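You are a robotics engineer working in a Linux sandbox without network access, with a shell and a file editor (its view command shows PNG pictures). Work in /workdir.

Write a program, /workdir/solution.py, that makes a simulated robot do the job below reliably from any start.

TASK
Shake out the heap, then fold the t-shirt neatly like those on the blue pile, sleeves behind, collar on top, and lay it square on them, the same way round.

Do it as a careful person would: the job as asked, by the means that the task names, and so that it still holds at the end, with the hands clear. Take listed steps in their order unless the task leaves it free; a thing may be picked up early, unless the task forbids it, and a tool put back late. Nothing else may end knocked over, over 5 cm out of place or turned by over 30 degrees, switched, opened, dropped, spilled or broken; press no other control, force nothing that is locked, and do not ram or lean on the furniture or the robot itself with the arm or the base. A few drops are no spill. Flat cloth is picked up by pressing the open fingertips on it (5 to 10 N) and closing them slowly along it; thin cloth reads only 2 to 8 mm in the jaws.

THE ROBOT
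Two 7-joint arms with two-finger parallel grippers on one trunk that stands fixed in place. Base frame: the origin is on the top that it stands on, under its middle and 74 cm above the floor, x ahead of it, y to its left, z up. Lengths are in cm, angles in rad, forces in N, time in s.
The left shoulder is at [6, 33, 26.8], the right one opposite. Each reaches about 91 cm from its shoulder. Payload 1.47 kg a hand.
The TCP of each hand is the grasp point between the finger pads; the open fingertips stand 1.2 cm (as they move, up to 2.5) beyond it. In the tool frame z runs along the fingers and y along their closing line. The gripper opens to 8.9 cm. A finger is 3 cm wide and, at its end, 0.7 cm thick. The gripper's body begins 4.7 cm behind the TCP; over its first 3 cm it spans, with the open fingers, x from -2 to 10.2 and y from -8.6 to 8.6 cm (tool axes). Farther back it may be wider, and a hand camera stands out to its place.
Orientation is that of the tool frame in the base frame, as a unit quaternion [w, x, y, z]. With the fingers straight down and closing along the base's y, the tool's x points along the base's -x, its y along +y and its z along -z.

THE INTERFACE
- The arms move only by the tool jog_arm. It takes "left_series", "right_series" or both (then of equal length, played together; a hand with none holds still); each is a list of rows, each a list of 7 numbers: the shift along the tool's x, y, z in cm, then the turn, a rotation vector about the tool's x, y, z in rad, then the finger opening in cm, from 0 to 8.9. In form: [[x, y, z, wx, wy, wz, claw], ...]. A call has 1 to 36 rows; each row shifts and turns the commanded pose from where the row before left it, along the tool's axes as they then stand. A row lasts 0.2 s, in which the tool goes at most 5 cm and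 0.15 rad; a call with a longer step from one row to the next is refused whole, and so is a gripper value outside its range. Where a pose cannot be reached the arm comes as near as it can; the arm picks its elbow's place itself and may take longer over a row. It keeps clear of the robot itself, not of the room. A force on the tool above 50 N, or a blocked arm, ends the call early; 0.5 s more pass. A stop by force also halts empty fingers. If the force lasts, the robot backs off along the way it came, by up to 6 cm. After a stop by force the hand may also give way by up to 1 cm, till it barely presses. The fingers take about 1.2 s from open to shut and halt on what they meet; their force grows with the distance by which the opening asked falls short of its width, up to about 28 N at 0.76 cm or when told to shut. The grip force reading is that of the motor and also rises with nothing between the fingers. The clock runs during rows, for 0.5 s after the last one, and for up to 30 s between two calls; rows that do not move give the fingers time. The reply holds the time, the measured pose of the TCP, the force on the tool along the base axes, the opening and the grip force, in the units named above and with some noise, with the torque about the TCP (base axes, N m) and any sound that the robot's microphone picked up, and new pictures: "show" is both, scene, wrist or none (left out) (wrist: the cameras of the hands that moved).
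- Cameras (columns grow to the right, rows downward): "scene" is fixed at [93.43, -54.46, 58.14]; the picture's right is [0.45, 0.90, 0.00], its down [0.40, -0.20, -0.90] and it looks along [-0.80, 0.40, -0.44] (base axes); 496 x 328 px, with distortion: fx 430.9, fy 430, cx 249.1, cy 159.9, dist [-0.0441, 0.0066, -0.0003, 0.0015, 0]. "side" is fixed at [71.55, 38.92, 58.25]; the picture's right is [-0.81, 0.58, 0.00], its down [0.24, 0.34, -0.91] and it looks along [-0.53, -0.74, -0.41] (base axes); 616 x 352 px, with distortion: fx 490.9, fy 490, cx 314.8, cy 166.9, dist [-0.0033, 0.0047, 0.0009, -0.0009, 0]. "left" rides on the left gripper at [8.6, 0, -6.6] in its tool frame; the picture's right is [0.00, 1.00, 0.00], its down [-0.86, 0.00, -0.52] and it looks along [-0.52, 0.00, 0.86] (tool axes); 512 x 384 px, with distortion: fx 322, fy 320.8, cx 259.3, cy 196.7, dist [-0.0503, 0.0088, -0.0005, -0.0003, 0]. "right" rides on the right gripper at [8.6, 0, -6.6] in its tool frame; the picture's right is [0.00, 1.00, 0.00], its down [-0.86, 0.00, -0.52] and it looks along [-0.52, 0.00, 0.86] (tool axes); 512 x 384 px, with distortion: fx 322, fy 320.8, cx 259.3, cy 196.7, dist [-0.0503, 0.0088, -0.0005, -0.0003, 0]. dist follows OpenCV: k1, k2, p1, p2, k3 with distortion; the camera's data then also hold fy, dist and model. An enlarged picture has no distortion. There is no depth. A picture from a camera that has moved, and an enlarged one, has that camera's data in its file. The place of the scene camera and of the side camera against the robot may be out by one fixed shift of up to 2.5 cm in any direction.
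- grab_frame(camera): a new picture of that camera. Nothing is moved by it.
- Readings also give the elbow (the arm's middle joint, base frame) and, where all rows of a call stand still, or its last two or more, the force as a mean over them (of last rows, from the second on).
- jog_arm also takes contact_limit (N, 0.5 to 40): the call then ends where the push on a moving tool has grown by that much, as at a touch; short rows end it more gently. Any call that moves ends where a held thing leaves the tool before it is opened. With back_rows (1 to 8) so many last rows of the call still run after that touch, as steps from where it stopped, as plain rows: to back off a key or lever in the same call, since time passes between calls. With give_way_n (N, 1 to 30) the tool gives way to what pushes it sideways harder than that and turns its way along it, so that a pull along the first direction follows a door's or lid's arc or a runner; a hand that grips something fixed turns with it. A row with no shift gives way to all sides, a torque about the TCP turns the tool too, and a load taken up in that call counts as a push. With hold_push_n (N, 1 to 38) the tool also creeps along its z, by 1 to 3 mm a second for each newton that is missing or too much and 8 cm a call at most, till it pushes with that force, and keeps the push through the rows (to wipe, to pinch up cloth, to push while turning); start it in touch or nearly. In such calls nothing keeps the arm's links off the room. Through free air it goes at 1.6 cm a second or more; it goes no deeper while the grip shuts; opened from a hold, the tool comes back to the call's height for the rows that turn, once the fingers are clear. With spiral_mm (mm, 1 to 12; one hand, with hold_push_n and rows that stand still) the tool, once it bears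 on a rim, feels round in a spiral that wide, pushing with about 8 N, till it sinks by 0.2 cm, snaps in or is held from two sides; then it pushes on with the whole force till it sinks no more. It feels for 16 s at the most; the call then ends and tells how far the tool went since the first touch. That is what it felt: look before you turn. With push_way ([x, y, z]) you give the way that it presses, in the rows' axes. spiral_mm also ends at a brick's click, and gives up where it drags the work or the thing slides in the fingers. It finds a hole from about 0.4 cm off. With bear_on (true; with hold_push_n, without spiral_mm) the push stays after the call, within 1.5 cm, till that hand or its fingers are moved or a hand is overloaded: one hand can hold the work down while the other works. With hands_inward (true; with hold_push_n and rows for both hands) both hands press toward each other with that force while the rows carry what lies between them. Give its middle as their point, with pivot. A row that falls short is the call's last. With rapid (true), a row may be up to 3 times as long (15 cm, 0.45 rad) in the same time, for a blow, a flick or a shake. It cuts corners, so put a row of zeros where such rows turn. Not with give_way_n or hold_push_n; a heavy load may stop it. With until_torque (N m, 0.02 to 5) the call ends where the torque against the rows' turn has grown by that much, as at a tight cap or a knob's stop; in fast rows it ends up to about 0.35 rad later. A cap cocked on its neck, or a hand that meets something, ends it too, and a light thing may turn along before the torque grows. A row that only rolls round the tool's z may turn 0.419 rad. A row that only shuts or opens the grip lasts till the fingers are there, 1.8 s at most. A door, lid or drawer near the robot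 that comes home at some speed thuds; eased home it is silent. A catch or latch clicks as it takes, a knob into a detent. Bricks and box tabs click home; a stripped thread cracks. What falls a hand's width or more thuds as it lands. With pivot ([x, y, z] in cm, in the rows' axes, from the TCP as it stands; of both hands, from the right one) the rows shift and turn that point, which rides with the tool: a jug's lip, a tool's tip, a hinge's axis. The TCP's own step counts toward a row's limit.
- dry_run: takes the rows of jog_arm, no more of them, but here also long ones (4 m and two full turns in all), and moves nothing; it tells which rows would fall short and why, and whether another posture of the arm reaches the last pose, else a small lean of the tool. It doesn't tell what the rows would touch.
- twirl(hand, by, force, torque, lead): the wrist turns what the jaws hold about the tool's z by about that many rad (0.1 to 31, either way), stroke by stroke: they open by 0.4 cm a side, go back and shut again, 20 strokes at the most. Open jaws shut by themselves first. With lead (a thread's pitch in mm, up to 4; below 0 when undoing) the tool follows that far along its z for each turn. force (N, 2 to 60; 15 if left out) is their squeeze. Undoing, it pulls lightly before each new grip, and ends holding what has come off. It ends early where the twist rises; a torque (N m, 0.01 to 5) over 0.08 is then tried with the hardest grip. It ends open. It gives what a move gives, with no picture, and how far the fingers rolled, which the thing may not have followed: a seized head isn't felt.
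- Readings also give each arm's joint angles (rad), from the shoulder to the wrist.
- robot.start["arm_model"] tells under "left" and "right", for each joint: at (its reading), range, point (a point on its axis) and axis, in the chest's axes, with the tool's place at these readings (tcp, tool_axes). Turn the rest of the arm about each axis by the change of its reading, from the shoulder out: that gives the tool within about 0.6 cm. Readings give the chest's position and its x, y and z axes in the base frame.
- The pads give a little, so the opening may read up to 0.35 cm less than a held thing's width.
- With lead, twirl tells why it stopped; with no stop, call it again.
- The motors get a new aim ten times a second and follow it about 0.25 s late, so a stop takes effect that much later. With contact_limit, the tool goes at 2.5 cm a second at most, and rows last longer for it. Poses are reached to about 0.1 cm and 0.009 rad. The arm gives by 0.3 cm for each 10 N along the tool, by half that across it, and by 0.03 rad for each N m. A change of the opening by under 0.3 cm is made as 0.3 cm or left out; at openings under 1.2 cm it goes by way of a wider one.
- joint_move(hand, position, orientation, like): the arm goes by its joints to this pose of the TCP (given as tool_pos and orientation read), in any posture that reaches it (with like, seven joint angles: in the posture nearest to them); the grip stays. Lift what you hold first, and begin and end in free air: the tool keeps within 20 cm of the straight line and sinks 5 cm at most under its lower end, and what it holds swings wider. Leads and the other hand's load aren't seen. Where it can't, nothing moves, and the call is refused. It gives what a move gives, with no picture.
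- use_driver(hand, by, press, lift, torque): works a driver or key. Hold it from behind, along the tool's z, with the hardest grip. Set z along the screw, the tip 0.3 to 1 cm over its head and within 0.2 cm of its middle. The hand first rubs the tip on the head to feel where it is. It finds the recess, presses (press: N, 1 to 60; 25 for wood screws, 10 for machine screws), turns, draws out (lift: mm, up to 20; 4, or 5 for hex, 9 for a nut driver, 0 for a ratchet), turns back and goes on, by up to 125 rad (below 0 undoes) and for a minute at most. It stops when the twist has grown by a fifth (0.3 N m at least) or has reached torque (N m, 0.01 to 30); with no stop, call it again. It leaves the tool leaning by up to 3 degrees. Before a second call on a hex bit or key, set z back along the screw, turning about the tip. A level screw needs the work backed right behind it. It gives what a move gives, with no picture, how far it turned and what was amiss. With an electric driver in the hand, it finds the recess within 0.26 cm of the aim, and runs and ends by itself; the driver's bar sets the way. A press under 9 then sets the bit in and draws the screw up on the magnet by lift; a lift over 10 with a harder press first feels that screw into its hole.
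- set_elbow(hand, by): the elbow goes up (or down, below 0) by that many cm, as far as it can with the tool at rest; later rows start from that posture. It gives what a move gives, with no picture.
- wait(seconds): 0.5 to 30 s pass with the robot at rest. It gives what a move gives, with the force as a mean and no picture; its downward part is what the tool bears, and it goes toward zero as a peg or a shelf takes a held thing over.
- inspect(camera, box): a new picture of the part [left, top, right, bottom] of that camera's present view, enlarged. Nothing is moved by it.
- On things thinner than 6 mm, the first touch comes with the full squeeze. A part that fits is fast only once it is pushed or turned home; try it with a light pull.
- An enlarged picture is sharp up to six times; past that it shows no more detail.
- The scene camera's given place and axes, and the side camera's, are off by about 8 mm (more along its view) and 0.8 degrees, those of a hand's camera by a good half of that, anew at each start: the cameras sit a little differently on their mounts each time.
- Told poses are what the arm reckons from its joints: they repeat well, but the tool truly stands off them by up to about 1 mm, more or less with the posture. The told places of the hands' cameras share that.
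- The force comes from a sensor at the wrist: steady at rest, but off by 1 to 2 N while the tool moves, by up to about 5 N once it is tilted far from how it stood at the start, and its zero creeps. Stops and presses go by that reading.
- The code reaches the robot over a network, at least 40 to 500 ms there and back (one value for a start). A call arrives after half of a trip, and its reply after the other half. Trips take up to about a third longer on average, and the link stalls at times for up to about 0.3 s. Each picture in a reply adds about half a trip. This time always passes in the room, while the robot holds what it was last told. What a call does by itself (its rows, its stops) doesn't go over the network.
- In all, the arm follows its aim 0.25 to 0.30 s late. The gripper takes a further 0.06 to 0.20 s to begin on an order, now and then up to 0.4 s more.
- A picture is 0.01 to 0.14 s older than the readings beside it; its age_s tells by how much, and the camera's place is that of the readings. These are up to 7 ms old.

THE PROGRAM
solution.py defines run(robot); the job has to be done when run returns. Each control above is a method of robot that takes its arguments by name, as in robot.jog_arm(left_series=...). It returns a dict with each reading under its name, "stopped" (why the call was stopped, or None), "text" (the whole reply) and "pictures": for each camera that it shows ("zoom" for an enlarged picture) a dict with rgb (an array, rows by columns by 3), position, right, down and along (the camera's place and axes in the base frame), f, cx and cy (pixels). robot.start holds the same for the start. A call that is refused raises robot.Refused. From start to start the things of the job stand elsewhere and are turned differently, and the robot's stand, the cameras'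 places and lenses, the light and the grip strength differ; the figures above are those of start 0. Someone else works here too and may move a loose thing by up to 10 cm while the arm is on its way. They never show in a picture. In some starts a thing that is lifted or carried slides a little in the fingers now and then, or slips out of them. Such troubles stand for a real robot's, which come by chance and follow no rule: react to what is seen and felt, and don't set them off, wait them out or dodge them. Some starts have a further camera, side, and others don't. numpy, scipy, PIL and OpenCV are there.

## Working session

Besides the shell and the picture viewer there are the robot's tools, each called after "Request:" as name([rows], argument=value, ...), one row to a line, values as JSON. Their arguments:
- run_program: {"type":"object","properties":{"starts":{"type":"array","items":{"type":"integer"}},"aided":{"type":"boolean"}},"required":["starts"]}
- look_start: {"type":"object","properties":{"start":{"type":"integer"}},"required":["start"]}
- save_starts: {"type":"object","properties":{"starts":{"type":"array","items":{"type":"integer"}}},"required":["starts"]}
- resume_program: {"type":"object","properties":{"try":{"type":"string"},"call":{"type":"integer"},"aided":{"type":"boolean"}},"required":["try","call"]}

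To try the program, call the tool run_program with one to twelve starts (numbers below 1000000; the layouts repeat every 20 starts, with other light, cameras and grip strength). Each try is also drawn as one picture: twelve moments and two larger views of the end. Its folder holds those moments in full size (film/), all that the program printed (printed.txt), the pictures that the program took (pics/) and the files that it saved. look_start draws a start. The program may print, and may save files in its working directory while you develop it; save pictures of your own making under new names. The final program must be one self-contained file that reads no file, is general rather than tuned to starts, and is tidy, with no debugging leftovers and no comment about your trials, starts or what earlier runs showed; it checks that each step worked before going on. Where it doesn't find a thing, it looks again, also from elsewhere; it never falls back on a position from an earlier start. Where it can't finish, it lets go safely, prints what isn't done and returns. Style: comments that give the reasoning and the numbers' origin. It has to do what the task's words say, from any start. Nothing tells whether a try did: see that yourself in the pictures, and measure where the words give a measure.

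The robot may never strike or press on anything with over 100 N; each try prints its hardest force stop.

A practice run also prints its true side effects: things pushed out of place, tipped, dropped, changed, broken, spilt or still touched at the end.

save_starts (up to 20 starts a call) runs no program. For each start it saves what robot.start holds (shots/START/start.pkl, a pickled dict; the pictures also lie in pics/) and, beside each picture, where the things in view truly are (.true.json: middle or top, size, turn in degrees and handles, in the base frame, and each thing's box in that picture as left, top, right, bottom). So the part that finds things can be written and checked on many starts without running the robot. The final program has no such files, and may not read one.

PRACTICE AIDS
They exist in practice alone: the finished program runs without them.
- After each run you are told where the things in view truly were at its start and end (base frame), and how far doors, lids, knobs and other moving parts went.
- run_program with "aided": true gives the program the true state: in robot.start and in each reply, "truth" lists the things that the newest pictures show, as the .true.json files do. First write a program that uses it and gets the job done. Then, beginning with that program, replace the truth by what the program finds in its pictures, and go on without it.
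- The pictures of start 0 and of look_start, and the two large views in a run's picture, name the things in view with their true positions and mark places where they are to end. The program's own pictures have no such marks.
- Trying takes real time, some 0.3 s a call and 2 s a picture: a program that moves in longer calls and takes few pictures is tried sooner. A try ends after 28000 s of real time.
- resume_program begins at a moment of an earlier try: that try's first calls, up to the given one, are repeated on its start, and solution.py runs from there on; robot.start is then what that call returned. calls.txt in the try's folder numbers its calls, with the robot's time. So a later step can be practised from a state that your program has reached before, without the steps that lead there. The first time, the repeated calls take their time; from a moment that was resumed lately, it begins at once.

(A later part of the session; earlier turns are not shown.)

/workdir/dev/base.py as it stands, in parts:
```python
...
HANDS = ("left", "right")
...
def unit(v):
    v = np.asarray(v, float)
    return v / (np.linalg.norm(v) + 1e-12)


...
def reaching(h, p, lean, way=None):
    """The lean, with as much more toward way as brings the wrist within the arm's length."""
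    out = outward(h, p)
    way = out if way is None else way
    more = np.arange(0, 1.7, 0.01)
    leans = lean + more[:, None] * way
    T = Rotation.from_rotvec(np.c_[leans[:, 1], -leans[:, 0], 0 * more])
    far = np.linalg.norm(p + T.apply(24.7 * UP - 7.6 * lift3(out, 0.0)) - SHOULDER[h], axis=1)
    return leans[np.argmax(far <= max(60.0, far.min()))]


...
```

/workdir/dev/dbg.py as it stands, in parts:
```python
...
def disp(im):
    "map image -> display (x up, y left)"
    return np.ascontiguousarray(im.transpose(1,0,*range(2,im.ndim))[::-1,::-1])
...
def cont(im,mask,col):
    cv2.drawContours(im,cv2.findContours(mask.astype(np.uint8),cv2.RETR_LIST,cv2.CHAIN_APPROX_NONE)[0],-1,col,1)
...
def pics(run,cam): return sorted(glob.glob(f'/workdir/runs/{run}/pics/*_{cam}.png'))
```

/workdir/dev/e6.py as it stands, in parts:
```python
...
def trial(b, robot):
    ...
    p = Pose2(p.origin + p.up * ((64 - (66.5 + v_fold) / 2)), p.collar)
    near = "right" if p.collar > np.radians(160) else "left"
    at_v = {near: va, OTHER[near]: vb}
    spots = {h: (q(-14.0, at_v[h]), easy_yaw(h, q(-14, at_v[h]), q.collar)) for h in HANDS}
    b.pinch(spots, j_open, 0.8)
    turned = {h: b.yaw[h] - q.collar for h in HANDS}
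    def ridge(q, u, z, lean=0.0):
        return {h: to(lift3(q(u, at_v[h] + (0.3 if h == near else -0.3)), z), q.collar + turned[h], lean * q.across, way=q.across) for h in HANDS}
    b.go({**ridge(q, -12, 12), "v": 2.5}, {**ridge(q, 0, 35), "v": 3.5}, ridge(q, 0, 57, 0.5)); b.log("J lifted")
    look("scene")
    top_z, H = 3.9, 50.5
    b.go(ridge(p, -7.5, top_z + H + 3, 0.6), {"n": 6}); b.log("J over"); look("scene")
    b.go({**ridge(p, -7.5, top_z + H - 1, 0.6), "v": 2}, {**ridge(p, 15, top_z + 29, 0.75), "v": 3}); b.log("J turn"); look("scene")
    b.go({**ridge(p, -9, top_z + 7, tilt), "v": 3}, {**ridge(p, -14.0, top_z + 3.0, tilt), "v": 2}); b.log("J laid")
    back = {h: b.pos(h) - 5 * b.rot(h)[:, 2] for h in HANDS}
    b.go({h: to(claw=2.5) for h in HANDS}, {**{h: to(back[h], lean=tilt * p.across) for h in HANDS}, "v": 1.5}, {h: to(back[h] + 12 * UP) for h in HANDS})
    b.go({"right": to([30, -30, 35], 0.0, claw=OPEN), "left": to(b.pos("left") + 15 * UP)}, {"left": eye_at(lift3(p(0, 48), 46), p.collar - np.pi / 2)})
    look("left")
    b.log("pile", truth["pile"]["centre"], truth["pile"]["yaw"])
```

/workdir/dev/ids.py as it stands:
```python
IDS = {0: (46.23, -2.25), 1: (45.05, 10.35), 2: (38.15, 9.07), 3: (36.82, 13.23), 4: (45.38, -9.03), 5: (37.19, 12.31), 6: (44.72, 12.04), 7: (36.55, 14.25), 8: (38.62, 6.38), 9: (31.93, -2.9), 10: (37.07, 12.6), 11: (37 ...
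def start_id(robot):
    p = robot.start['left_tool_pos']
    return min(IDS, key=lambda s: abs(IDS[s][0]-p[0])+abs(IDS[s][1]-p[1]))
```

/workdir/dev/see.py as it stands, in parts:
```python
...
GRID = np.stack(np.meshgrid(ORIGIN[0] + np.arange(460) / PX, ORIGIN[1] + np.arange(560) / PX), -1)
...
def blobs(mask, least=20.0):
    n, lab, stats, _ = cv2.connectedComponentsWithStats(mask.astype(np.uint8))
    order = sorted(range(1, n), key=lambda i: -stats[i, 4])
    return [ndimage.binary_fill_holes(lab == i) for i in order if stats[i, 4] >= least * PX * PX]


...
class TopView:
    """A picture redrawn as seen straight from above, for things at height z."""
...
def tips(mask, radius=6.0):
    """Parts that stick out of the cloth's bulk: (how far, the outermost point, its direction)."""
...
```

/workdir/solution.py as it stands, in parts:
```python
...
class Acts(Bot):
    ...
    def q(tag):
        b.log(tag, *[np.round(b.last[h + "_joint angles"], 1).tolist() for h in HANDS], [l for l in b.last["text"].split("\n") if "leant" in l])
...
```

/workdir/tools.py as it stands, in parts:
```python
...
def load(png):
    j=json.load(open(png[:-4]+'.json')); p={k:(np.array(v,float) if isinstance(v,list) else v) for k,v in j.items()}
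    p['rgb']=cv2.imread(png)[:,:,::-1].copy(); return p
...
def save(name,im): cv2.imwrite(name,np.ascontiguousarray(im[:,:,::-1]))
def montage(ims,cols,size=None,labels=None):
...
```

View /workdir/v/o.jpg

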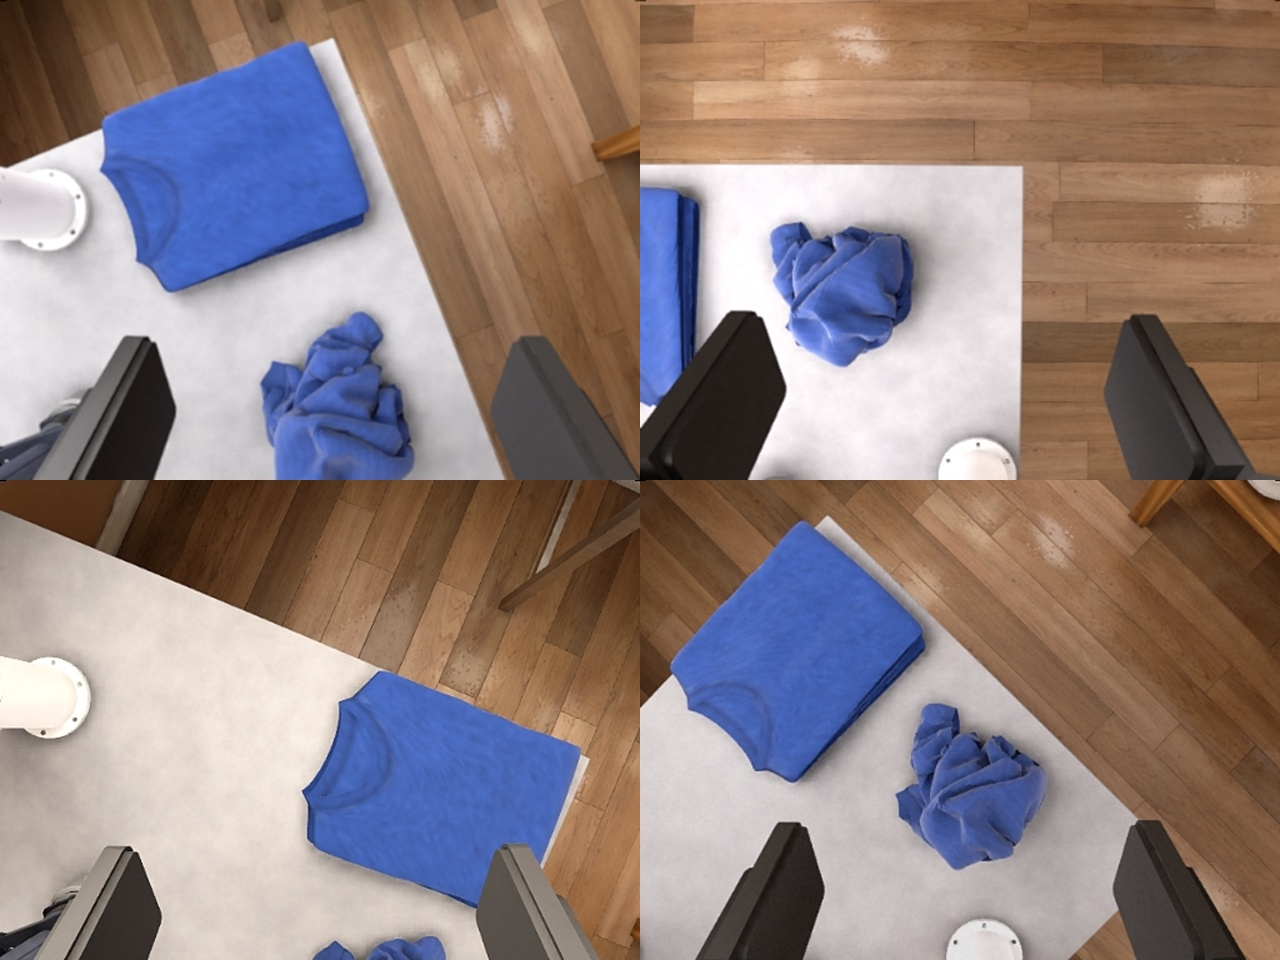

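View /workdir/runs/005_start9/film.png

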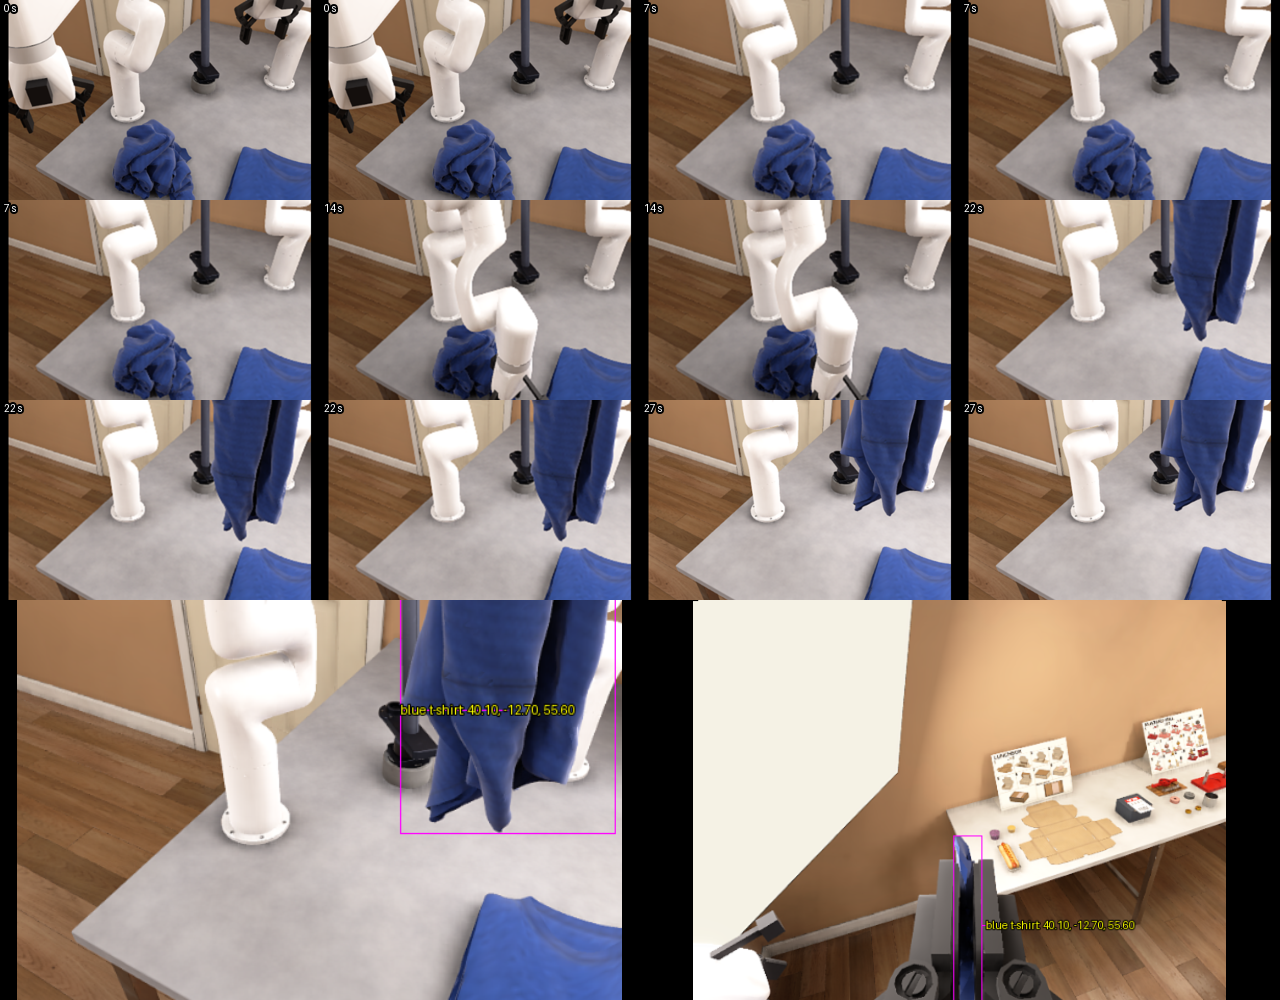

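```bash
cd /workdir/dev; python3 - <<'E'
s=open('base.py').read()
s=s.replace('''    way = out if way is None else way
''','''    way = out if way is None else unit(out + 2 * (out @ way) * way)
''').replace('np.arange(0, 1.7, 0.01)','np.arange(0, 1.9, 0.01)')
open('base.py','w').write(s)
s=open('e6.py').read()
s=s.replace('q.collar + turned[h], lean * q.across, way=q.across) for h in HANDS}','q.collar + turned[h], lean * q.across * (h == "right" or lean == tilt), way=q.across) for h in HANDS}')
s=s.replace('ridge(q, 0, 57, 0.5))','ridge(q, 0, 57, 0.01))').replace('top_z + H + 3, 0.6)','top_z + H + 3, 0.61)').replace('top_z + H - 1, 0.6)','top_z + H - 1, 0.61)').replace('top_z + 29, 0.75)','top_z + 29, 1.0)')
open('e6.py','w').write(s)
E
cat base.py see.py acts.py ids.py e6.py > ../solution.py; python3 mock.py /workdir/solution.py 1 9 8 14 2>&1 | cut -c1-170; grep -n "" ../solution.py | sed -n '415,570p' | grep -E "b\.go|pinch|shake" | cut -c1-110
```

```text
1
  swing right 0.0 [ 0.2 -0.7 -0.   1.9 -0.1  1.4  0.2] [27. 44. 31.]
  swing left 0.0 [ 0.5  0.3  0.7  0.9 -0.8  2.3  1.9] [38. 31. 27.]
  call 12 line [487] ik {'l': 0.0, 'r': 0.0} panel 7 gap 53 pole 27 dq 0.25 [36 21  7] [ 49 -44  48]
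  call 15 line [490] ik {'l': 0.0, 'r': 0.0} panel 16 gap 28 pole 12 dq 0.18 [ 27 -14  36] [ 36 -53  42]
  call 23 line [532] ik {'l': 0.0, 'r': 0.0} panel 12 gap 39 pole 30 dq 0.20 [26 17 13] [ 26 -21  14]
  call 24 line [533] ik {'l': 0.0, 'r': 0.0} panel 12 gap 39 pole 19 dq 0.15 [36 -2 42] [ 36 -53  42]
  call 27 line [556] ik {'l': 0.0, 'r': 0.0} panel 34 gap 18 pole 25 dq 0.21 [57 -2 57] [31 -2 57]
  call 28 line [559] ik {'l': 0.0, 'r': 0.0} panel 30 gap 15 pole 25 dq 0.14 [60 19 57] [34 20 57]
  call 29 line [560] ik {'l': 0.0, 'r': 0.0} panel 30 gap 14 pole 20 dq 0.11 [60 42 33] [34 42 33]
  call 30 line [561] ik {'l': 0.0, 'r': 0.0} panel 33 gap 17 pole 20 dq 0.12 [59 13  7] [34 13  7]
  call 31 line [563] ik {'l': 0.0, 'r': 0.0} panel 40 gap 15 pole 23 dq 0.48 [59 10 23] [34 11 23]
  call 32 line [564] ik {'l': 0.0, 'r': 0.0} panel 25 gap 18 pole 24 dq 0.13 [43 23 36] [ 30 -30  35]
9
  swing right 0.0 [ 0.2 -0.7 -0.   1.9 -0.1  1.4  0.2] [19. 28. 24.]
  swing left 0.0 [ 0.5  0.3  0.7  0.9 -0.8  2.3  1.9] [27. 31. 27.]
  call 5 line [462] ik {'l': 0.0, 'r': 0} panel 15 gap 53 pole 25 dq 0.20 [ 38 -10  90] [ 36 -53  42]
  call 6 line [464] ik {'l': 0.0, 'r': 0.0} panel 15 gap 40 pole 21 dq 0.15 [36 15 52] [ 29 -16  28]
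  call 7 line [471] ik {'l': 0, 'r': 0.0} panel 16 gap 40 pole 24 dq 0.13 [36 15 52] [ 33 -19   3]
  call 8 line [471] ik {'l': 0, 'r': 0.0} panel 16 gap 47 pole 32 dq 0.01 [36 15 52] [ 33 -19   3]
  call 9 line [472] ik {'l': 0.0, 'r': 0.0} panel 16 gap 37 pole 30 dq 0.23 [34 12 56] [ 34 -56  56]
  call 10 line [473] ik {'l': 0.0, 'r': 0.0} panel 16 gap 57 pole 30 dq 0.03 [34 17 56] [ 34 -61  56]
  call 11 line [474] ik {'l': 0.0, 'r': 0.0} panel 16 gap 59 pole 32 dq 0.07 [34 17 56] [ 34 -61  56]
  call 12 line [487] ik {'l': 0.0, 'r': 0.0} panel 11 gap 39 pole 18 dq 0.23 [34  7  7] [ 47 -58  48]
  call 14 line [489] ik {'l': 0.0, 'r': 0.0} panel 17 gap 44 pole 28 dq 0.11 [34  7 17] [ 49 -36  20]
  call 15 line [490] ik {'l': 0.0, 'r': 0.0} panel 17 gap 18 pole 12 dq 0.20 [ 25 -28  36] [ 36 -53  42]
  call 16 line [513] ik {'l': 0.0, 'r': 0.0} panel 26 gap 18 pole 12 dq 0.18 [ 26 -11   3] [ 26 -45   3]
  call 18 line [520] ik {'l': 0.0, 'r': 0.0} panel 15 gap 30 pole 20 dq 0.21 [37  5 70] [ 37 -29  70]
  call 19 line [521] ik {'l': 0.0, 'r': 0.0} panel 16 gap 36 pole 23 dq 0.06 [37  5 70] [ 37 -29  70]
  call 20 line [528] ik {'l': 0.0, 'r': 0.0} panel 12 gap 35 pole 20 dq 0.17 [63  0 31] [ 46 -30  31]
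  call 23 line [532] ik {'l': 0.0, 'r': 0.0} panel 14 gap 35 pole 19 dq 0.20 [34 17 13] [ 17 -13  13]
  call 24 line [533] ik {'l': 0.0, 'r': 0.0} panel 13 gap 35 pole 20 dq 0.15 [34 -3 42] [ 36 -53  42]
  call 25 line [552] ik {'l': 0.0, 'r': 0.0} panel 15 gap 21 pole 19 dq 0.46 [ 24 -13   3] [ 45 -26   3]
  call 27 line [556] ik {'l': 0.0, 'r': 0.0} panel 16 gap 22 pole 19 dq 0.20 [30 -1 57] [ 53 -14  57]
8
  swing right 0.0 [ 0.2 -0.7 -0.   1.9 -0.1  1.4  0.2] [24. 38. 30.]
  swing left 0.0 [ 0.5  0.3  0.7  0.9 -0.8  2.3  1.9] [38. 31. 27.]
  call 12 line [487] ik {'l': 0.0, 'r': 0.0} panel 7 gap 53 pole 27 dq 0.25 [36 21  7] [ 49 -45  49]
  call 15 line [490] ik {'l': 0.0, 'r': 0.0} panel 16 gap 28 pole 12 dq 0.18 [ 27 -14  36] [ 36 -53  42]
  call 16 line [513] ik {'l': 0.0, 'r': 0.7} panel 22 gap 29 pole 13 dq 0.19 [28  5  3] [ 28 -33   3]
  call 17 line [513] ik {'l': 0.0, 'r': 0.7} panel 31 gap 38 pole 26 dq 0.00 [28  5  3] [ 28 -33   3]
  call 18 line [520] ik {'l': 0.0, 'r': 0.0} panel 17 gap 38 pole 24 dq 0.21 [37  7 70] [ 37 -31  70]
  call 20 line [528] ik {'l': 0.0, 'r': 0.0} panel 16 gap 39 pole 24 dq 0.12 [59 17 31] [ 56 -21  31]
  call 22 line [531] ik {'l': 0.0, 'r': 1.6} panel 18 gap 38 pole 27 dq 0.08 [25 20  3] [ 22 -18   4]
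  call 23 line [532] ik {'l': 0.0, 'r': 1.6} panel 10 gap 38 pole 27 dq 0.22 [25 20 13] [ 22 -18  14]
  call 24 line [533] ik {'l': 0.0, 'r': 0.0} panel 10 gap 40 pole 17 dq 0.14 [34  0 42] [ 36 -53  42]
  call 27 line [556] ik {'l': 0.0, 'r': 0.0} panel 33 gap 16 pole 22 dq 0.21 [55 -2 57] [29  0 57]
  call 28 line [559] ik {'l': 0.0, 'r': 0.0} panel 27 gap 14 pole 20 dq 0.10 [52 20 57] [25 20 57]
  call 29 line [560] ik {'l': 0.0, 'r': 0.0} panel 26 gap 14 pole 17 dq 0.11 [52 43 33] [25 43 33]
  call 30 line [561] ik {'l': 0.0, 'r': 0.0} panel 26 gap 18 pole 17 dq 0.13 [52 14  7] [25 14  7]
  call 31 line [563] ik {'l': 0.0, 'r': 0.0} panel 33 gap 18 pole 16 dq 0.43 [52 10 23] [25 10 23]
  call 32 line [564] ik {'l': 0.0, 'r': 0.0} panel 18 gap 20 pole 17 dq 0.42 [34 24 36] [ 30 -30  35]
14
  swing right 0.0 [ 0.2 -0.7 -0.   1.9 -0.1  1.4  0.2] [25. 32. 30.]
  swing left 0.0 [ 0.5  0.3  0.7  0.9 -0.8  2.3  1.9] [27. 31. 27.]
  call 5 line [462] ik {'l': 0.0, 'r': 0} panel 15 gap 53 pole 24 dq 0.20 [ 38 -10  90] [ 36 -53  42]
  call 6 line [464] ik {'l': 0.0, 'r': 0.0} panel 15 gap 40 pole 21 dq 0.15 [36 15 52] [ 29 -16  28]
  call 7 line [471] ik {'l': 0, 'r': 0.0} panel 16 gap 40 pole 24 dq 0.14 [36 15 52] [ 33 -19   3]
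  call 8 line [471] ik {'l': 0, 'r': 0.0} panel 16 gap 47 pole 32 dq 0.01 [36 15 52] [ 33 -19   3]
  call 9 line [472] ik {'l': 0.0, 'r': 0.0} panel 16 gap 37 pole 30 dq 0.23 [34 12 56] [ 34 -56  56]
  call 10 line [473] ik {'l': 0.0, 'r': 0.0} panel 16 gap 57 pole 30 dq 0.03 [34 17 56] [ 34 -61  56]
  call 11 line [474] ik {'l': 0.0, 'r': 0.0} panel 16 gap 59 pole 32 dq 0.07 [34 17 56] [ 34 -61  56]
  call 12 line [487] ik {'l': 0.0, 'r': 0.0} panel 10 gap 41 pole 19 dq 0.23 [34  9  7] [ 47 -56  48]
  call 14 line [489] ik {'l': 0.0, 'r': 0.0} panel 16 gap 45 pole 29 dq 0.11 [34  9 17] [ 49 -34  20]
  call 15 line [490] ik {'l': 0.0, 'r': 0.0} panel 16 gap 19 pole 12 dq 0.20 [ 25 -26  36] [ 36 -53  42]
  call 18 line [520] ik {'l': 0.0, 'r': 0.0} panel 13 gap 38 pole 23 dq 0.19 [40 10 70] [ 40 -34  70]
  call 19 line [521] ik {'l': 0.0, 'r': 0.0} panel 15 gap 45 pole 27 dq 0.06 [40 10 70] [ 40 -34  70]
  call 20 line [528] ik {'l': 0.0, 'r': 0.0} panel 15 gap 44 pole 26 dq 0.18 [78  0 29] [ 56 -39  29]
453:    b.go({"left": eye_at(lift3(tip, 32), angle(outward("left", tip)) + 0.5), "right": aside})
458:    b.pinch({"left": (g, easy_yaw("left", g, angle(d), 2 * np.pi) if distance("left", g) < 70 else angle(o
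461:    b.go({"left": to(lift3((g + c) / 2, 25))}, {"left": to(lift3((c + P) / 2, 55), -0.9)}, {"left": to([38
462:    b.shake(["left"], -12 * UP)
464:    b.go({"left": to(lift3(P, 82))}, {"left": to(lift3(P + 32 * way, 52)), "v": 3.5}, {"right": eye_at(lif
471:    b.pinch({"right": (tip - 1.5 * d, easy_yaw("right", tip, angle(d)))})
472:    b.go({"right": to(lift3(tip, 30))}, {"left": to([34, 12, 56]), "right": to([34, -56, 56])}); b.log("di
474:    b.shake(HANDS, np.array([8, 0, -6.0]))
487:    b.go(line(10, 30), {"n": 4}, {**line(15, 21), "v": 2.5}, {**line(-1, zl), "v": 3}); b.log("top laid")
488:    b.go({"right": to(lift3(s(-8, 38), 22)), "v": 3.5}, {"right": to(lift3(s(-8, 40), 10)), "v": 3.5})
490:    b.go({"left": eye_at(lift3(s(0, 60), 46), 0.0), "right": aside})
513:    b.pinch(spots, opening)
520:    b.go(held(top, 6, 25), held(mid, 0, 70, 0.5)); b.log("shoulders")
521:    b.shake(HANDS, np.array([8, 0, -3.0]))
528:    b.go(held(f, h0, D + 3, 0.5), {"n": 5}, {**held(f, h0, D - 1, 0.5), "v": 2}, {**held(f, h0 + fold, D -
530:    b.go({**held(f, 12, 15, 0.5), "v": 3}); look("right")
531:    b.go({**held(f, 0, 3.5, 0.5), "v": 2.5}); b.log("crossed"); look("right")
533:    b.go({"left": eye_at(lift3(f(0, 48), 52), easy_yaw("left", f(0, 48), f.collar + np.pi, 2 * np.pi)), "r
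552:    b.pinch(spots, j_open, 0.8)
556:    b.go({**ridge(q, -12, 12), "v": 2.5}, {**ridge(q, 0, 35), "v": 3.5}, ridge(q, 0, 57, 0.01)); b.log("J 
559:    b.go(ridge(p, -7.5, top_z + H + 3, 0.61), {"n": 6}); b.log("J over"); look("scene")
560:    b.go({**ridge(p, -7.5, top_z + H - 1, 0.61), "v": 2}, {**ridge(p, 15, top_z + 29, 1.0), "v": 3}); b.lo
561:    b.go({**ridge(p, -9, top_z + 7, tilt), "v": 3}, {**ridge(p, -14.0, top_z + 3.0, tilt), "v": 2}); b.log
563:    b.go({h: to(claw=2.5) for h in HANDS}, {**{h: to(back[h], lean=tilt * p.across) for h in HANDS}, "v": 
564:    b.go({"right": to([30, -30, 35], 0.0, claw=OPEN), "left": to(b.pos("left") + 15 * UP)}, {"left": eye_a
```

Request:
run_program(starts=[0,9,14,17,1,2,5,8,12,15,19,6], aided=true)

```text
start 0: the program ran to its end; ended at 113 s after 36 calls; force stops 1, the hardest at 55 N; side effects: cook tee is still touched; picture: runs/010_start0/film.png
truly, at the start (base frame, cm): blue t-shirt middle [33.0, -25.4, 4.4], its own corners (two of the hem, then the upper outer ends) [[40.4, -31.2, 0.5], [30.9, -26.1, 0.2], [47.7, -21.5, 1.2], [33.9, -34.5, 0.1]], the middle of its top edge [27.1, -15.4, 0.4], 12% lying open; folded blue t-shirt middle [56.6, 3.1, 2.9], turned 46.0 degrees; folded blue t-shirt middle [55.0, 3.9, 0.9], turned 44.0 degrees
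truly, at the end (base frame, cm): blue t-shirt middle [42.8, -4.7, 3.5], its own corners (two of the hem, then the upper outer ends) [[64.2, 10.9, 5.7], [56.2, 1.4, 8.0], [37.4, -4.3, 0.1], [23.2, -14.3, 0.7]], the middle of its top edge [30.9, -30.7, 0.7], 35% lying open; folded blue t-shirt middle [56.1, 3.8, 2.9], turned 46.0 degrees; folded blue t-shirt middle [54.5, 4.6, 0.9], turned 44.0 degrees

start 9: the program crashed; ended at 70 s after 23 calls; force stops 0; side effects: cook tee on the floor; picture: runs/010_start9/film.png
truly, at the start (base frame, cm): blue t-shirt middle [34.1, -31.6, 4.4], its own corners (two of the hem, then the upper outer ends) [[42.2, -36.5, 0.5], [32.1, -32.5, 0.2], [48.2, -26.1, 1.2], [36.0, -40.5, 0.1]], the middle of its top edge [27.1, -22.3, 0.4], 12% lying open; folded blue t-shirt middle [55.9, -2.3, 2.9], turned 47.0 degrees; folded blue t-shirt middle [54.3, -1.6, 0.9], turned 45.0 degrees
truly, at the end (base frame, cm): blue t-shirt middle [59.5, -46.2, -71.2], its own corners (two of the hem, then the upper outer ends) [[51.8, -47.9, -73.0], [47.1, -32.7, -72.8], [56.8, -53.1, -69.1], [46.9, -49.1, -73.9]], the middle of its top edge [45.3, -46.2, -72.8], 20% lying open
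Traceback (most recent call last):
  File "solution.py", line 425, in run
    trial(b, robot)
    ~~~~~^^^^^^^^^^
  File "solution.py", line 493, in trial
    m = blobs(v.blue & ~grown(pile, 1.5))[0]
        ~~~~~~~~~~~~~~~~~~~~~~~~~~~~~~~~~^^^
IndexError: list index out of range

start 14: the program crashed; ended at 60 s after 12 calls; force stops 0; side effects: cook tee is still touched; picture: runs/010_start14/film.png
truly, at the start (base frame, cm): blue t-shirt middle [40.0, -33.3, 4.4], its own corners (two of the hem, then the upper outer ends) [[48.4, -37.8, 0.4], [38.1, -34.3, 0.2], [53.9, -27.0, 1.2], [42.4, -42.1, 0.1]], the middle of its top edge [32.6, -24.5, 0.4], 12% lying open; folded blue t-shirt middle [59.2, 1.3, 2.9], turned 50.0 degrees; folded blue t-shirt middle [57.4, 1.6, 0.9], turned 47.0 degrees
truly, at the end (base frame, cm): blue t-shirt middle [34.9, 16.4, 27.7], its own corners (two of the hem, then the upper outer ends) [[36.1, 14.9, 6.1], [30.4, 20.6, 9.5], [30.4, 16.6, 14.7], [43.2, 13.7, 11.4]], the middle of its top edge [25.2, 16.4, 23.0], 9% lying open; folded blue t-shirt middle [59.2, 1.3, 2.9], turned 50.0 degrees; folded blue t-shirt middle [57.4, 1.6, 0.9], turned 47.0 degrees
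Traceback (most recent call last):
  File "solution.py", line 425, in run
    trial(b, robot)
    ~~~~~^^^^^^^^^^
  File "solution.py", line 466, in trial
    m = max(blobs(v.blue & ~grown(pile, 1.5)), key=lambda m: (m & (np.linalg.norm(GRID - P - 10 * way, axis=-1) < 15)).sum())
ValueError: max() iterable argument is empty

start 17: the program ran to its end; ended at 25 s after 10 calls; force stops 1, the hardest at 50 N; side effects: cook tee is still touched; picture: runs/010_start17/film.png
truly, at the start (base frame, cm): blue t-shirt middle [25.1, -27.6, 4.4], its own corners (two of the hem, then the upper outer ends) [[33.7, -31.6, 0.5], [23.2, -28.7, 0.2], [38.5, -20.4, 1.2], [28.1, -36.3, 0.1]], the middle of its top edge [17.1, -19.3, 0.4], 12% lying open; folded blue t-shirt middle [53.1, 0.7, 2.9], turned 49.0 degrees; folded blue t-shirt middle [51.4, 1.1, 0.9], turned 46.0 degrees
truly, at the end (base frame, cm): blue t-shirt middle [24.8, -27.4, 3.4], its own corners (two of the hem, then the upper outer ends) [[33.8, -31.6, 0.4], [23.4, -29.0, 0.2], [38.5, -20.3, 1.2], [28.3, -36.5, 0.1]], the middle of its top edge [17.6, -19.1, 0.2], 13% lying open; folded blue t-shirt middle [51.4, 1.1, 0.9], turned 46.0 degrees; folded blue t-shirt middle [53.1, 0.7, 2.9], turned 49.0 degrees

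start 1: the program ran to its end; ended at 86 s after 24 calls; force stops 1, the hardest at 50 N; side effects: tee pile is still touched; cook tee is still touched; picture: runs/010_start1/film.png
truly, at the start (base frame, cm): blue t-shirt middle [46.9, -10.2, 4.4], its own corners (two of the hem, then the upper outer ends) [[56.3, -9.4, 0.5], [45.8, -12.1, 0.2], [55.1, 2.6, 1.2], [53.7, -16.3, 0.1]], the middle of its top edge [35.8, -6.8, 0.4], 12% lying open; folded blue t-shirt middle [42.9, 27.2, 2.9], turned 89.0 degrees; folded blue t-shirt middle [41.2, 27.0, 0.9], turned 86.0 degrees
truly, at the end (base frame, cm): blue t-shirt middle [45.8, -9.0, 2.5], its own corners (two of the hem, then the upper outer ends) [[60.7, -22.6, 2.4], [55.3, -31.0, 3.3], [35.2, -7.4, 0.1], [49.3, -11.2, 4.3]], the middle of its top edge [40.0, 10.4, 4.7], 24% lying open; folded blue t-shirt middle [41.2, 27.0, 0.9], turned 86.0 degrees; folded blue t-shirt middle [42.9, 27.2, 2.9], turned 89.0 degrees

start 2: the program ran to its end; ended at 30 s after 9 calls; force stops 0; side effects: none; picture: runs/010_start2/film.png
truly, at the start (base frame, cm): blue t-shirt middle [47.7, -9.5, 4.4], its own corners (two of the hem, then the upper outer ends) [[57.1, -8.4, 0.5], [46.7, -11.5, 0.2], [55.4, 3.5, 1.2], [54.7, -15.4, 0.1]], the middle of its top edge [36.5, -6.6, 0.4], 12% lying open; folded blue t-shirt middle [35.0, 27.3, 2.9], turned 88.0 degrees; folded blue t-shirt middle [33.3, 27.2, 0.9], turned 86.0 degrees
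truly, at the end (base frame, cm): blue t-shirt middle [41.1, -14.4, 3.0], its own corners (two of the hem, then the upper outer ends) [[57.1, -8.7, 0.4], [45.0, -11.4, 0.2], [36.0, -13.4, 1.7], [45.7, -27.4, 0.1]], the middle of its top edge [25.2, -19.5, 0.3], 18% lying open

start 5: the program ran to its end; ended at 82 s after 24 calls; force stops 1, the hardest at 55 N; side effects: none; picture: runs/010_start5/film.png
truly, at the start (base frame, cm): blue t-shirt middle [51.7, -10.5, 4.4], its own corners (two of the hem, then the upper outer ends) [[61.1, -9.5, 0.4], [50.6, -12.4, 0.2], [59.5, 2.5, 1.2], [58.6, -16.3, 0.1]], the middle of its top edge [40.5, -7.4, 0.4], 12% lying open; folded blue t-shirt middle [36.1, 28.3, 2.9], turned 94.0 degrees; folded blue t-shirt middle [34.6, 27.4, 0.9], turned 91.0 degrees
truly, at the end (base frame, cm): blue t-shirt middle [43.4, -11.2, 2.3], its own corners (two of the hem, then the upper outer ends) [[57.7, -22.1, 1.8], [52.3, -38.2, 1.6], [34.5, -9.0, 0.1], [36.7, -12.9, 0.1]], the middle of its top edge [35.8, 7.4, 2.3], 26% lying open

start 8: the program crashed; ended at 43 s after 12 calls; force stops 0; side effects: cook tee is still touched; picture: runs/010_start8/film.png
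truly, at the start (base frame, cm): blue t-shirt middle [36.8, -12.6, 4.4], its own corners (two of the hem, then the upper outer ends) [[46.3, -13.2, 0.4], [35.5, -14.3, 0.2], [46.8, -1.1, 1.2], [42.7, -19.6, 0.1]], the middle of its top edge [26.4, -7.6, 0.4], 12% lying open; folded blue t-shirt middle [34.7, 27.9, 2.9], turned 90.0 degrees; folded blue t-shirt middle [33.0, 27.5, 0.9], turned 88.0 degrees
truly, at the end (base frame, cm): blue t-shirt middle [33.7, 17.9, 33.8], its own corners (two of the hem, then the upper outer ends) [[33.5, 26.6, 15.9], [32.9, 22.6, 27.0], [26.7, 24.8, 27.0], [31.6, 8.7, 9.4]], the middle of its top edge [24.5, 21.2, 39.6], 9% lying open
Traceback (most recent call last):
  File "solution.py", line 425, in run
    trial(b, robot)
    ~~~~~^^^^^^^^^^
  File "solution.py", line 466, in trial
    m = max(blobs(v.blue & ~grown(pile, 1.5)), key=lambda m: (m & (np.linalg.norm(GRID - P - 10 * way, axis=-1) < 15)).sum())
ValueError: max() iterable argument is empty

start 12: the program ran to its end; ended at 101 s after 33 calls; force stops 1, the hardest at 50 N; side effects: tee pile is still touched; cook tee is still touched; picture: runs/010_start12/film.png
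truly, at the start (base frame, cm): blue t-shirt middle [46.7, -12.5, 4.4], its own corners (two of the hem, then the upper outer ends) [[56.1, -12.7, 0.5], [45.4, -14.3, 0.2], [56.0, -0.6, 1.2], [52.9, -19.2, 0.1]], the middle of its top edge [36.0, -8.2, 0.4], 12% lying open; folded blue t-shirt middle [45.0, 27.0, 2.9], turned 87.0 degrees; folded blue t-shirt middle [43.4, 27.1, 0.9], turned 84.0 degrees
truly, at the end (base frame, cm): blue t-shirt middle [45.3, -29.7, 3.0], its own corners (two of the hem, then the upper outer ends) [[40.3, -38.0, 0.2], [48.1, -29.9, 2.0], [51.5, -30.3, 0.1], [35.4, -32.3, 0.3]], the middle of its top edge [47.5, -25.9, 0.6], 17% lying open; folded blue t-shirt middle [44.5, 26.4, 3.4], turned 86.0 degrees; folded blue t-shirt middle [43.3, 27.0, 0.9], turned 84.0 degrees

start 15: the program ran to its end; ended at 114 s after 38 calls; force stops 0; side effects: none; picture: runs/010_start15/film.png
truly, at the start (base frame, cm): blue t-shirt middle [38.9, -9.9, 4.4], its own corners (two of the hem, then the upper outer ends) [[47.8, -6.6, 0.4], [38.3, -12.0, 0.2], [43.3, 4.6, 1.2], [47.1, -13.9, 0.1]], the middle of its top edge [27.3, -9.6, 0.4], 12% lying open; folded blue t-shirt middle [39.9, 26.9, 2.9], turned 86.0 degrees; folded blue t-shirt middle [38.3, 27.1, 0.9], turned 83.0 degrees
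truly, at the end (base frame, cm): blue t-shirt middle [34.8, -14.0, 1.8], its own corners (two of the hem, then the upper outer ends) [[49.3, -39.1, 0.2], [40.8, -21.8, 0.2], [48.6, 11.1, 2.9], [30.6, -25.3, 0.1]], the middle of its top edge [31.0, 0.6, 0.2], 28% lying open; folded blue t-shirt middle [39.9, 26.9, 2.9], turned 86.0 degrees; folded blue t-shirt middle [38.3, 27.1, 0.9], turned 83.0 degrees

start 19: the program ran to its end; ended at 107 s after 33 calls; force stops 1, the hardest at 100 N; side effects: cook tee is still touched; picture: runs/010_start19/film.png
truly, at the start (base frame, cm): blue t-shirt middle [36.5, -9.2, 4.4], its own corners (two of the hem, then the upper outer ends) [[45.7, -7.3, 0.5], [35.6, -11.2, 0.2], [43.1, 4.5, 1.2], [43.9, -14.4, 0.1]], the middle of its top edge [25.1, -7.1, 0.4], 12% lying open; folded blue t-shirt middle [42.2, 28.8, 2.9], turned 91.0 degrees; folded blue t-shirt middle [40.5, 28.3, 0.9], turned 89.0 degrees
truly, at the end (base frame, cm): blue t-shirt middle [41.0, -2.0, 2.1], its own corners (two of the hem, then the upper outer ends) [[27.2, -15.5, 0.2], [42.3, 18.4, 4.9], [39.5, 21.7, 4.0], [30.9, -28.0, 0.1]], the middle of its top edge [46.5, -8.9, 0.6], 37% lying open; folded blue t-shirt middle [42.3, 28.2, 2.9], turned 112.0 degrees; folded blue t-shirt middle [41.7, 27.1, 0.9], turned 98.0 degrees

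start 6: the program ran to its end; ended at 169 s after 50 calls; force stops 0; side effects: none; picture: runs/010_start6/film.png
truly, at the start (base frame, cm): blue t-shirt middle [38.6, -10.3, 4.4], its own corners (two of the hem, then the upper outer ends) [[48.0, -9.0, 0.5], [37.7, -12.3, 0.2], [46.1, 2.9, 1.2], [45.8, -16.0, 0.1]], the middle of its top edge [27.4, -7.6, 0.4], 12% lying open; folded blue t-shirt middle [42.3, 28.5, 2.9], turned 90.0 degrees; folded blue t-shirt middle [40.6, 28.2, 0.9], turned 87.0 degrees
truly, at the end (base frame, cm): blue t-shirt middle [48.1, -27.4, 3.1], its own corners (two of the hem, then the upper outer ends) [[52.0, -22.4, 0.2], [41.3, -39.0, 0.1], [43.5, -41.3, -7.8], [53.2, -23.8, 0.1]], the middle of its top edge [48.3, -30.6, 0.2], 15% lying open; folded blue t-shirt middle [42.3, 28.5, 2.9], turned 90.0 degrees; folded blue t-shirt middle [40.6, 28.2, 0.9], turned 87.0 degrees
```

```bash
cd /workdir; W=170 ./lg 010 0 9 14 17 2 8 | sed -E 's/ e\[[^]]*\]//g' | grep -v "look"
```

```text
== 0
22 pinched | l [39.4,-30.7,3.4] o0.72 r [36.3,-53.2,42.0] o8.88 
27 lifted | l [38.1,-10.0,89.6] o0.65 r [36.3,-53.2,42.0] o8.88 
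29 shaken | l [38.1,-10.0,89.6] o0.65 r [36.4,-53.2,42.0] o8.88 
35 tip laid | l [36.2,14.6,51.9] o0.47 r [29.4,-16.3,27.8] o8.88 
35 tip [24.5  7.5] [-0.84378374 -0.53668334] | l [36.2,14.6,51.9] o0.47 r [29.4,-16.3,27.8] o8.88 
43 pinched | l [36.2,14.6,51.9] o0.47 r [25.9,8.6,2.7] o0.40 
48 diag | l [33.9,11.9,55.9] o0.45 r [33.9,-55.8,56.1] o0.40 
50 STOP | l [33.9,13.8,56.0] o0.45 r [34.0,-57.6,56.1] o0.40 stopped in row 6 (left hand): the force on the tool changed by as much as was asked; t
50 stretched 71.4 | l [33.9,13.8,56.0] o0.45 r [34.0,-57.6,56.1] o0.40 stopped in row 6 (left hand): the force on the tool changed by as much as wa
52 shaken | l [33.8,13.8,56.0] o0.47 r [33.9,-57.6,56.2] o0.40 
52 top edge [ 25. -25.] 180.0 0.0 | l [33.8,13.8,56.0] o0.47 r [33.9,-57.6,56.2] o0.40 
58 top laid | l [34.7,9.7,7.3] o0.47 r [46.1,-49.3,44.5] o0.40 
64 released | l [34.6,10.0,16.9] o3.95 r [49.1,-33.2,20.1] o4.00 
67 fit [ 29.24 -16.89 -15.72] 30.8 | l [25.0,-25.1,35.7] o8.88 r [36.3,-53.1,41.9] o8.85 
67 edge left 64.0 | l [25.0,-25.1,35.7] o8.88 r [36.3,-53.1,41.9] o8.85 
67 edge right 63.3 | l [25.0,-25.1,35.7] o8.88 r [36.3,-53.1,41.9] o8.85 
82 pinched | l [31.3,1.8,3.6] o0.40 r [31.4,-35.9,2.7] o0.53 
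94 SHORT left [38.4  7.1 70. ] 2.58 [0.648,-0.337,0.159,1.47,-0.257,1.477,1.777]  | l [38.3,6.0,61.2] o0.35 r [38.1,-32.0,60.9] o0.47 
94 SHORT right [ 38.4 -31.1  70. ] 2.46 [2.457,-1.026,-0.168,1.426,-1.524,2.665,-3.06]  | l [38.3,6.0,61.2] o0.35 r [38.1,-32.0,60.9] o0.47 
94 shoulders | l [38.3,6.0,61.2] o0.35 r [38.1,-32.0,60.9] o0.47 
95 SHORT left [38.3  6.  61.2] 0.00 [0.616,-0.22,0.07,1.48,-0.236,1.325,1.691]  | l [46.4,6.1,58.0] o0.35 r [39.4,-32.0,60.1] o0.47 
95 SHORT right [ 38.1 -32.   60.9] 0.02 [2.485,-1.056,-0.176,1.435,-1.559,2.672,-3.06]  | l [46.4,6.1,58.0] o0.35 r [39.4,-32.0,60.1] o0.47 
95 shaken | l [46.4,6.1,58.0] o0.35 r [39.4,-32.0,60.1] o0.47 
95 cross fold [31.  5.] 135.0 1.141432474084189 | l [46.4,6.1,58.0] o0.35 r [39.4,-32.0,60.1] o0.47 
107 hem down | l [70.2,-7.3,30.5] o0.35 r [43.3,-34.5,30.7] o0.47 
112 STOP | l [47.9,15.5,6.9] o0.28 r [19.3,-10.3,3.5] o0.47 stopped in row 7 (left hand): the force on the tool passed its limit at 55 N (the rea
112 TROUBLE stopped in row 7 (left hand): the force on the tool passed its limit at 55 N (the readings are from after the stop); the commanded pose is now the measured on
== 9
21 pinched | l [33.0,-44.4,2.8] o0.00 r [36.3,-53.2,41.8] o8.88 
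26 lifted | l [38.1,-9.5,89.6] o0.00 r [36.3,-53.2,41.8] o8.88 
29 shaken | l [38.1,-9.5,89.6] o0.00 r [36.3,-53.1,41.8] o8.88 
35 tip laid | l [36.1,14.8,52.0] o0.00 r [29.4,-16.2,27.8] o8.88 
35 tip [ 30.  -36.5] [-0.96723097  0.25389813] | l [36.1,14.8,52.0] o0.00 r [29.4,-16.2,27.8] o8.88 
38 SHORT right [ 31.5 -36.9   2.9] 0.00 [-0.11,-0.276,-0.045,2.99,-0.03,0.424,0.131] ,1.0]] | l [36.1,14.8,52.0] o0.00 r [31.7,-36.8,3.8] o4.77 
41 pinched | l [36.1,14.8,52.0] o0.00 r [31.5,-36.8,4.7] o0.93 
45 diag | l [34.0,12.0,56.0] o0.00 r [34.2,-56.0,55.7] o0.84 
50 stretched 88.1 | l [34.1,22.0,56.0] o0.00 r [34.3,-66.0,55.6] o0.81 
53 shaken | l [34.1,22.0,56.0] o0.00 r [34.3,-66.0,55.6] o0.81 
53 top edge [ 25. -31.] 180.0 0.0 | l [34.1,22.0,56.0] o0.00 r [34.3,-66.0,55.6] o0.81 
59 top laid | l [34.6,3.8,7.0] o0.00 r [48.8,-69.1,53.4] o0.75 
66 released | l [34.4,3.7,17.0] o3.99 r [48.9,-39.1,20.0] o3.96 
== 14
23 SHORT left [ 32.1 -39.6   2.9] 0.02 [1.185,1.037,0.058,1.182,-0.106,0.469,0.059] ,1.0]] | l [32.5,-39.9,3.9] o4.68 r [36.3,-53.2,42.0] o8.87 
44 pinched | l [32.2,-39.9,3.6] o0.36 r [36.3,-53.2,42.0] o8.87 
50 lifted | l [38.2,-10.1,89.4] o0.32 r [36.3,-53.2,42.0] o8.87 
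53 shaken | l [38.1,-10.1,89.5] o0.32 r [36.3,-53.2,42.0] o8.87 
59 tip laid | l [36.2,14.7,51.9] o0.20 r [29.3,-16.2,27.8] o8.87 
== 17
19 SHORT left [ 17.8 -20.7   2.9] 0.06 [1.377,0.344,-0.031,1.855,-0.003,0.932,-1.292]  | l [18.3,-20.6,14.1] o4.48 r [36.4,-53.1,41.9] o8.89 
22 pinched | l [18.4,-20.6,13.0] o0.00 r [36.4,-53.1,41.9] o8.89 
23 SHORT left [ 38. -10.  90.] 2.28 [1.367,0.358,-0.026,1.827,-0.005,0.946,-1.299]  | l [18.8,-21.0,14.4] o0.00 r [36.4,-53.1,41.9] o8.89 
23 lifted | l [18.8,-21.0,14.4] o0.00 r [36.4,-53.1,41.9] o8.89 
24 STOP | l [18.7,-21.2,3.8] o0.00 r [36.4,-53.2,41.9] o8.89 stopped in row 3 (left hand): the force on the tool passed its limit at 50 N (the r
24 TROUBLE stopped in row 3 (left hand): the force on the tool passed its limit at 50 N (the readings are from after the stop); the commanded pose is now the measured one
== 2
25 pinched | l [37.7,-6.2,3.6] o0.29 r [36.2,-53.1,41.9] o8.87 
30 STOP | l [40.1,-11.8,68.0] o0.00 r [36.2,-53.1,41.9] o8.87 stopped in row 21 (left hand): the held thing left the tool; the commanded pose is 
30 TROUBLE the cloth slipped out of the fingers | l [40.1,-11.8,68.0] o0.00 r [36.2,-53.1,41.9] o8.87 stopped in row 21 (left hand): the held thi
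== 8
27 pinched | l [27.8,-10.3,4.1] o0.59 r [36.1,-53.1,41.9] o8.89 
33 SHORT left [ 38. -10.  90.] 0.02 [1.679,-0.052,-0.702,1.154,-0.117,0.305,0.096]  | l [38.3,-11.0,89.6] o0.53 r [36.1,-53.1,41.8] o8.89 
33 lifted | l [38.3,-11.0,89.6] o0.53 r [36.1,-53.1,41.8] o8.89 
36 shaken | l [38.4,-11.0,89.6] o0.53 r [36.1,-53.1,41.8] o8.89 
42 tip laid | l [36.2,14.9,52.0] o0.49 r [29.5,-16.2,27.9] o8.89 
```

View /workdir/runs/010_start6/film.png

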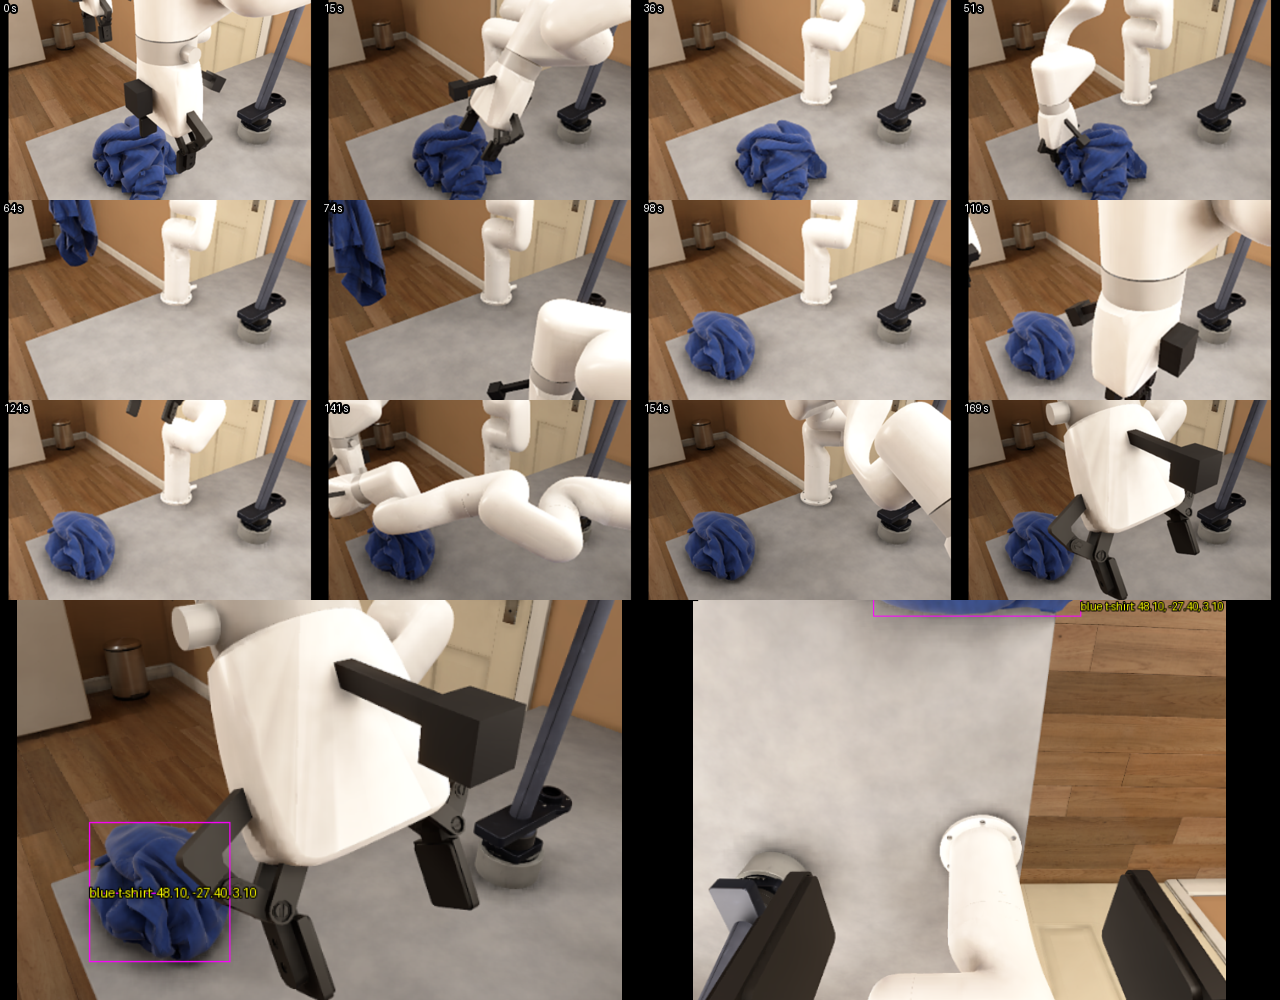

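```bash
cd /workdir/dev; cat > t7.py <<'E'
for f in ('base','see','acts','dbg'): exec(open(f+'.py').read())
ims=[];labs=[]
for s in (0,9,14,17,2,8,6,15):
    L=pics(f'010_start{s}','left'); R=pics(f'010_start{s}','right')
    V=[TopView(load(L[1]),1.5),TopView(load(R[1]),1.5),TopView(load(L[2]),1.5)]
    parts=blobs(V[0].blue|V[1].blue,100); heap=parts[1]; c=GRID[heap].mean(0)
    for k,v in enumerate(V):
        im=v.rgb.copy(); im[~v.seen]//=2
        m=heap if k==0 else max(blobs(v.blue),key=lambda m:(m&heap).sum())
        cont(im,m,(255,255,0))
        for i,(o,t,d) in enumerate(tips(m)[:3]): cv2.circle(im,px(t),5-i,(255,0,0) if i==0 else (0,255,0),-1)
        x,y=px(c); ims.append(disp(np.pad(im,((100,100),(100,100),(0,0)))[y:y+200,x:x+200])); labs.append(f'{s} {k}')
save('../v/o.jpg',montage(ims,6,(220,220),labs))
E
python3 t7.py
```

```text
(no output)
```

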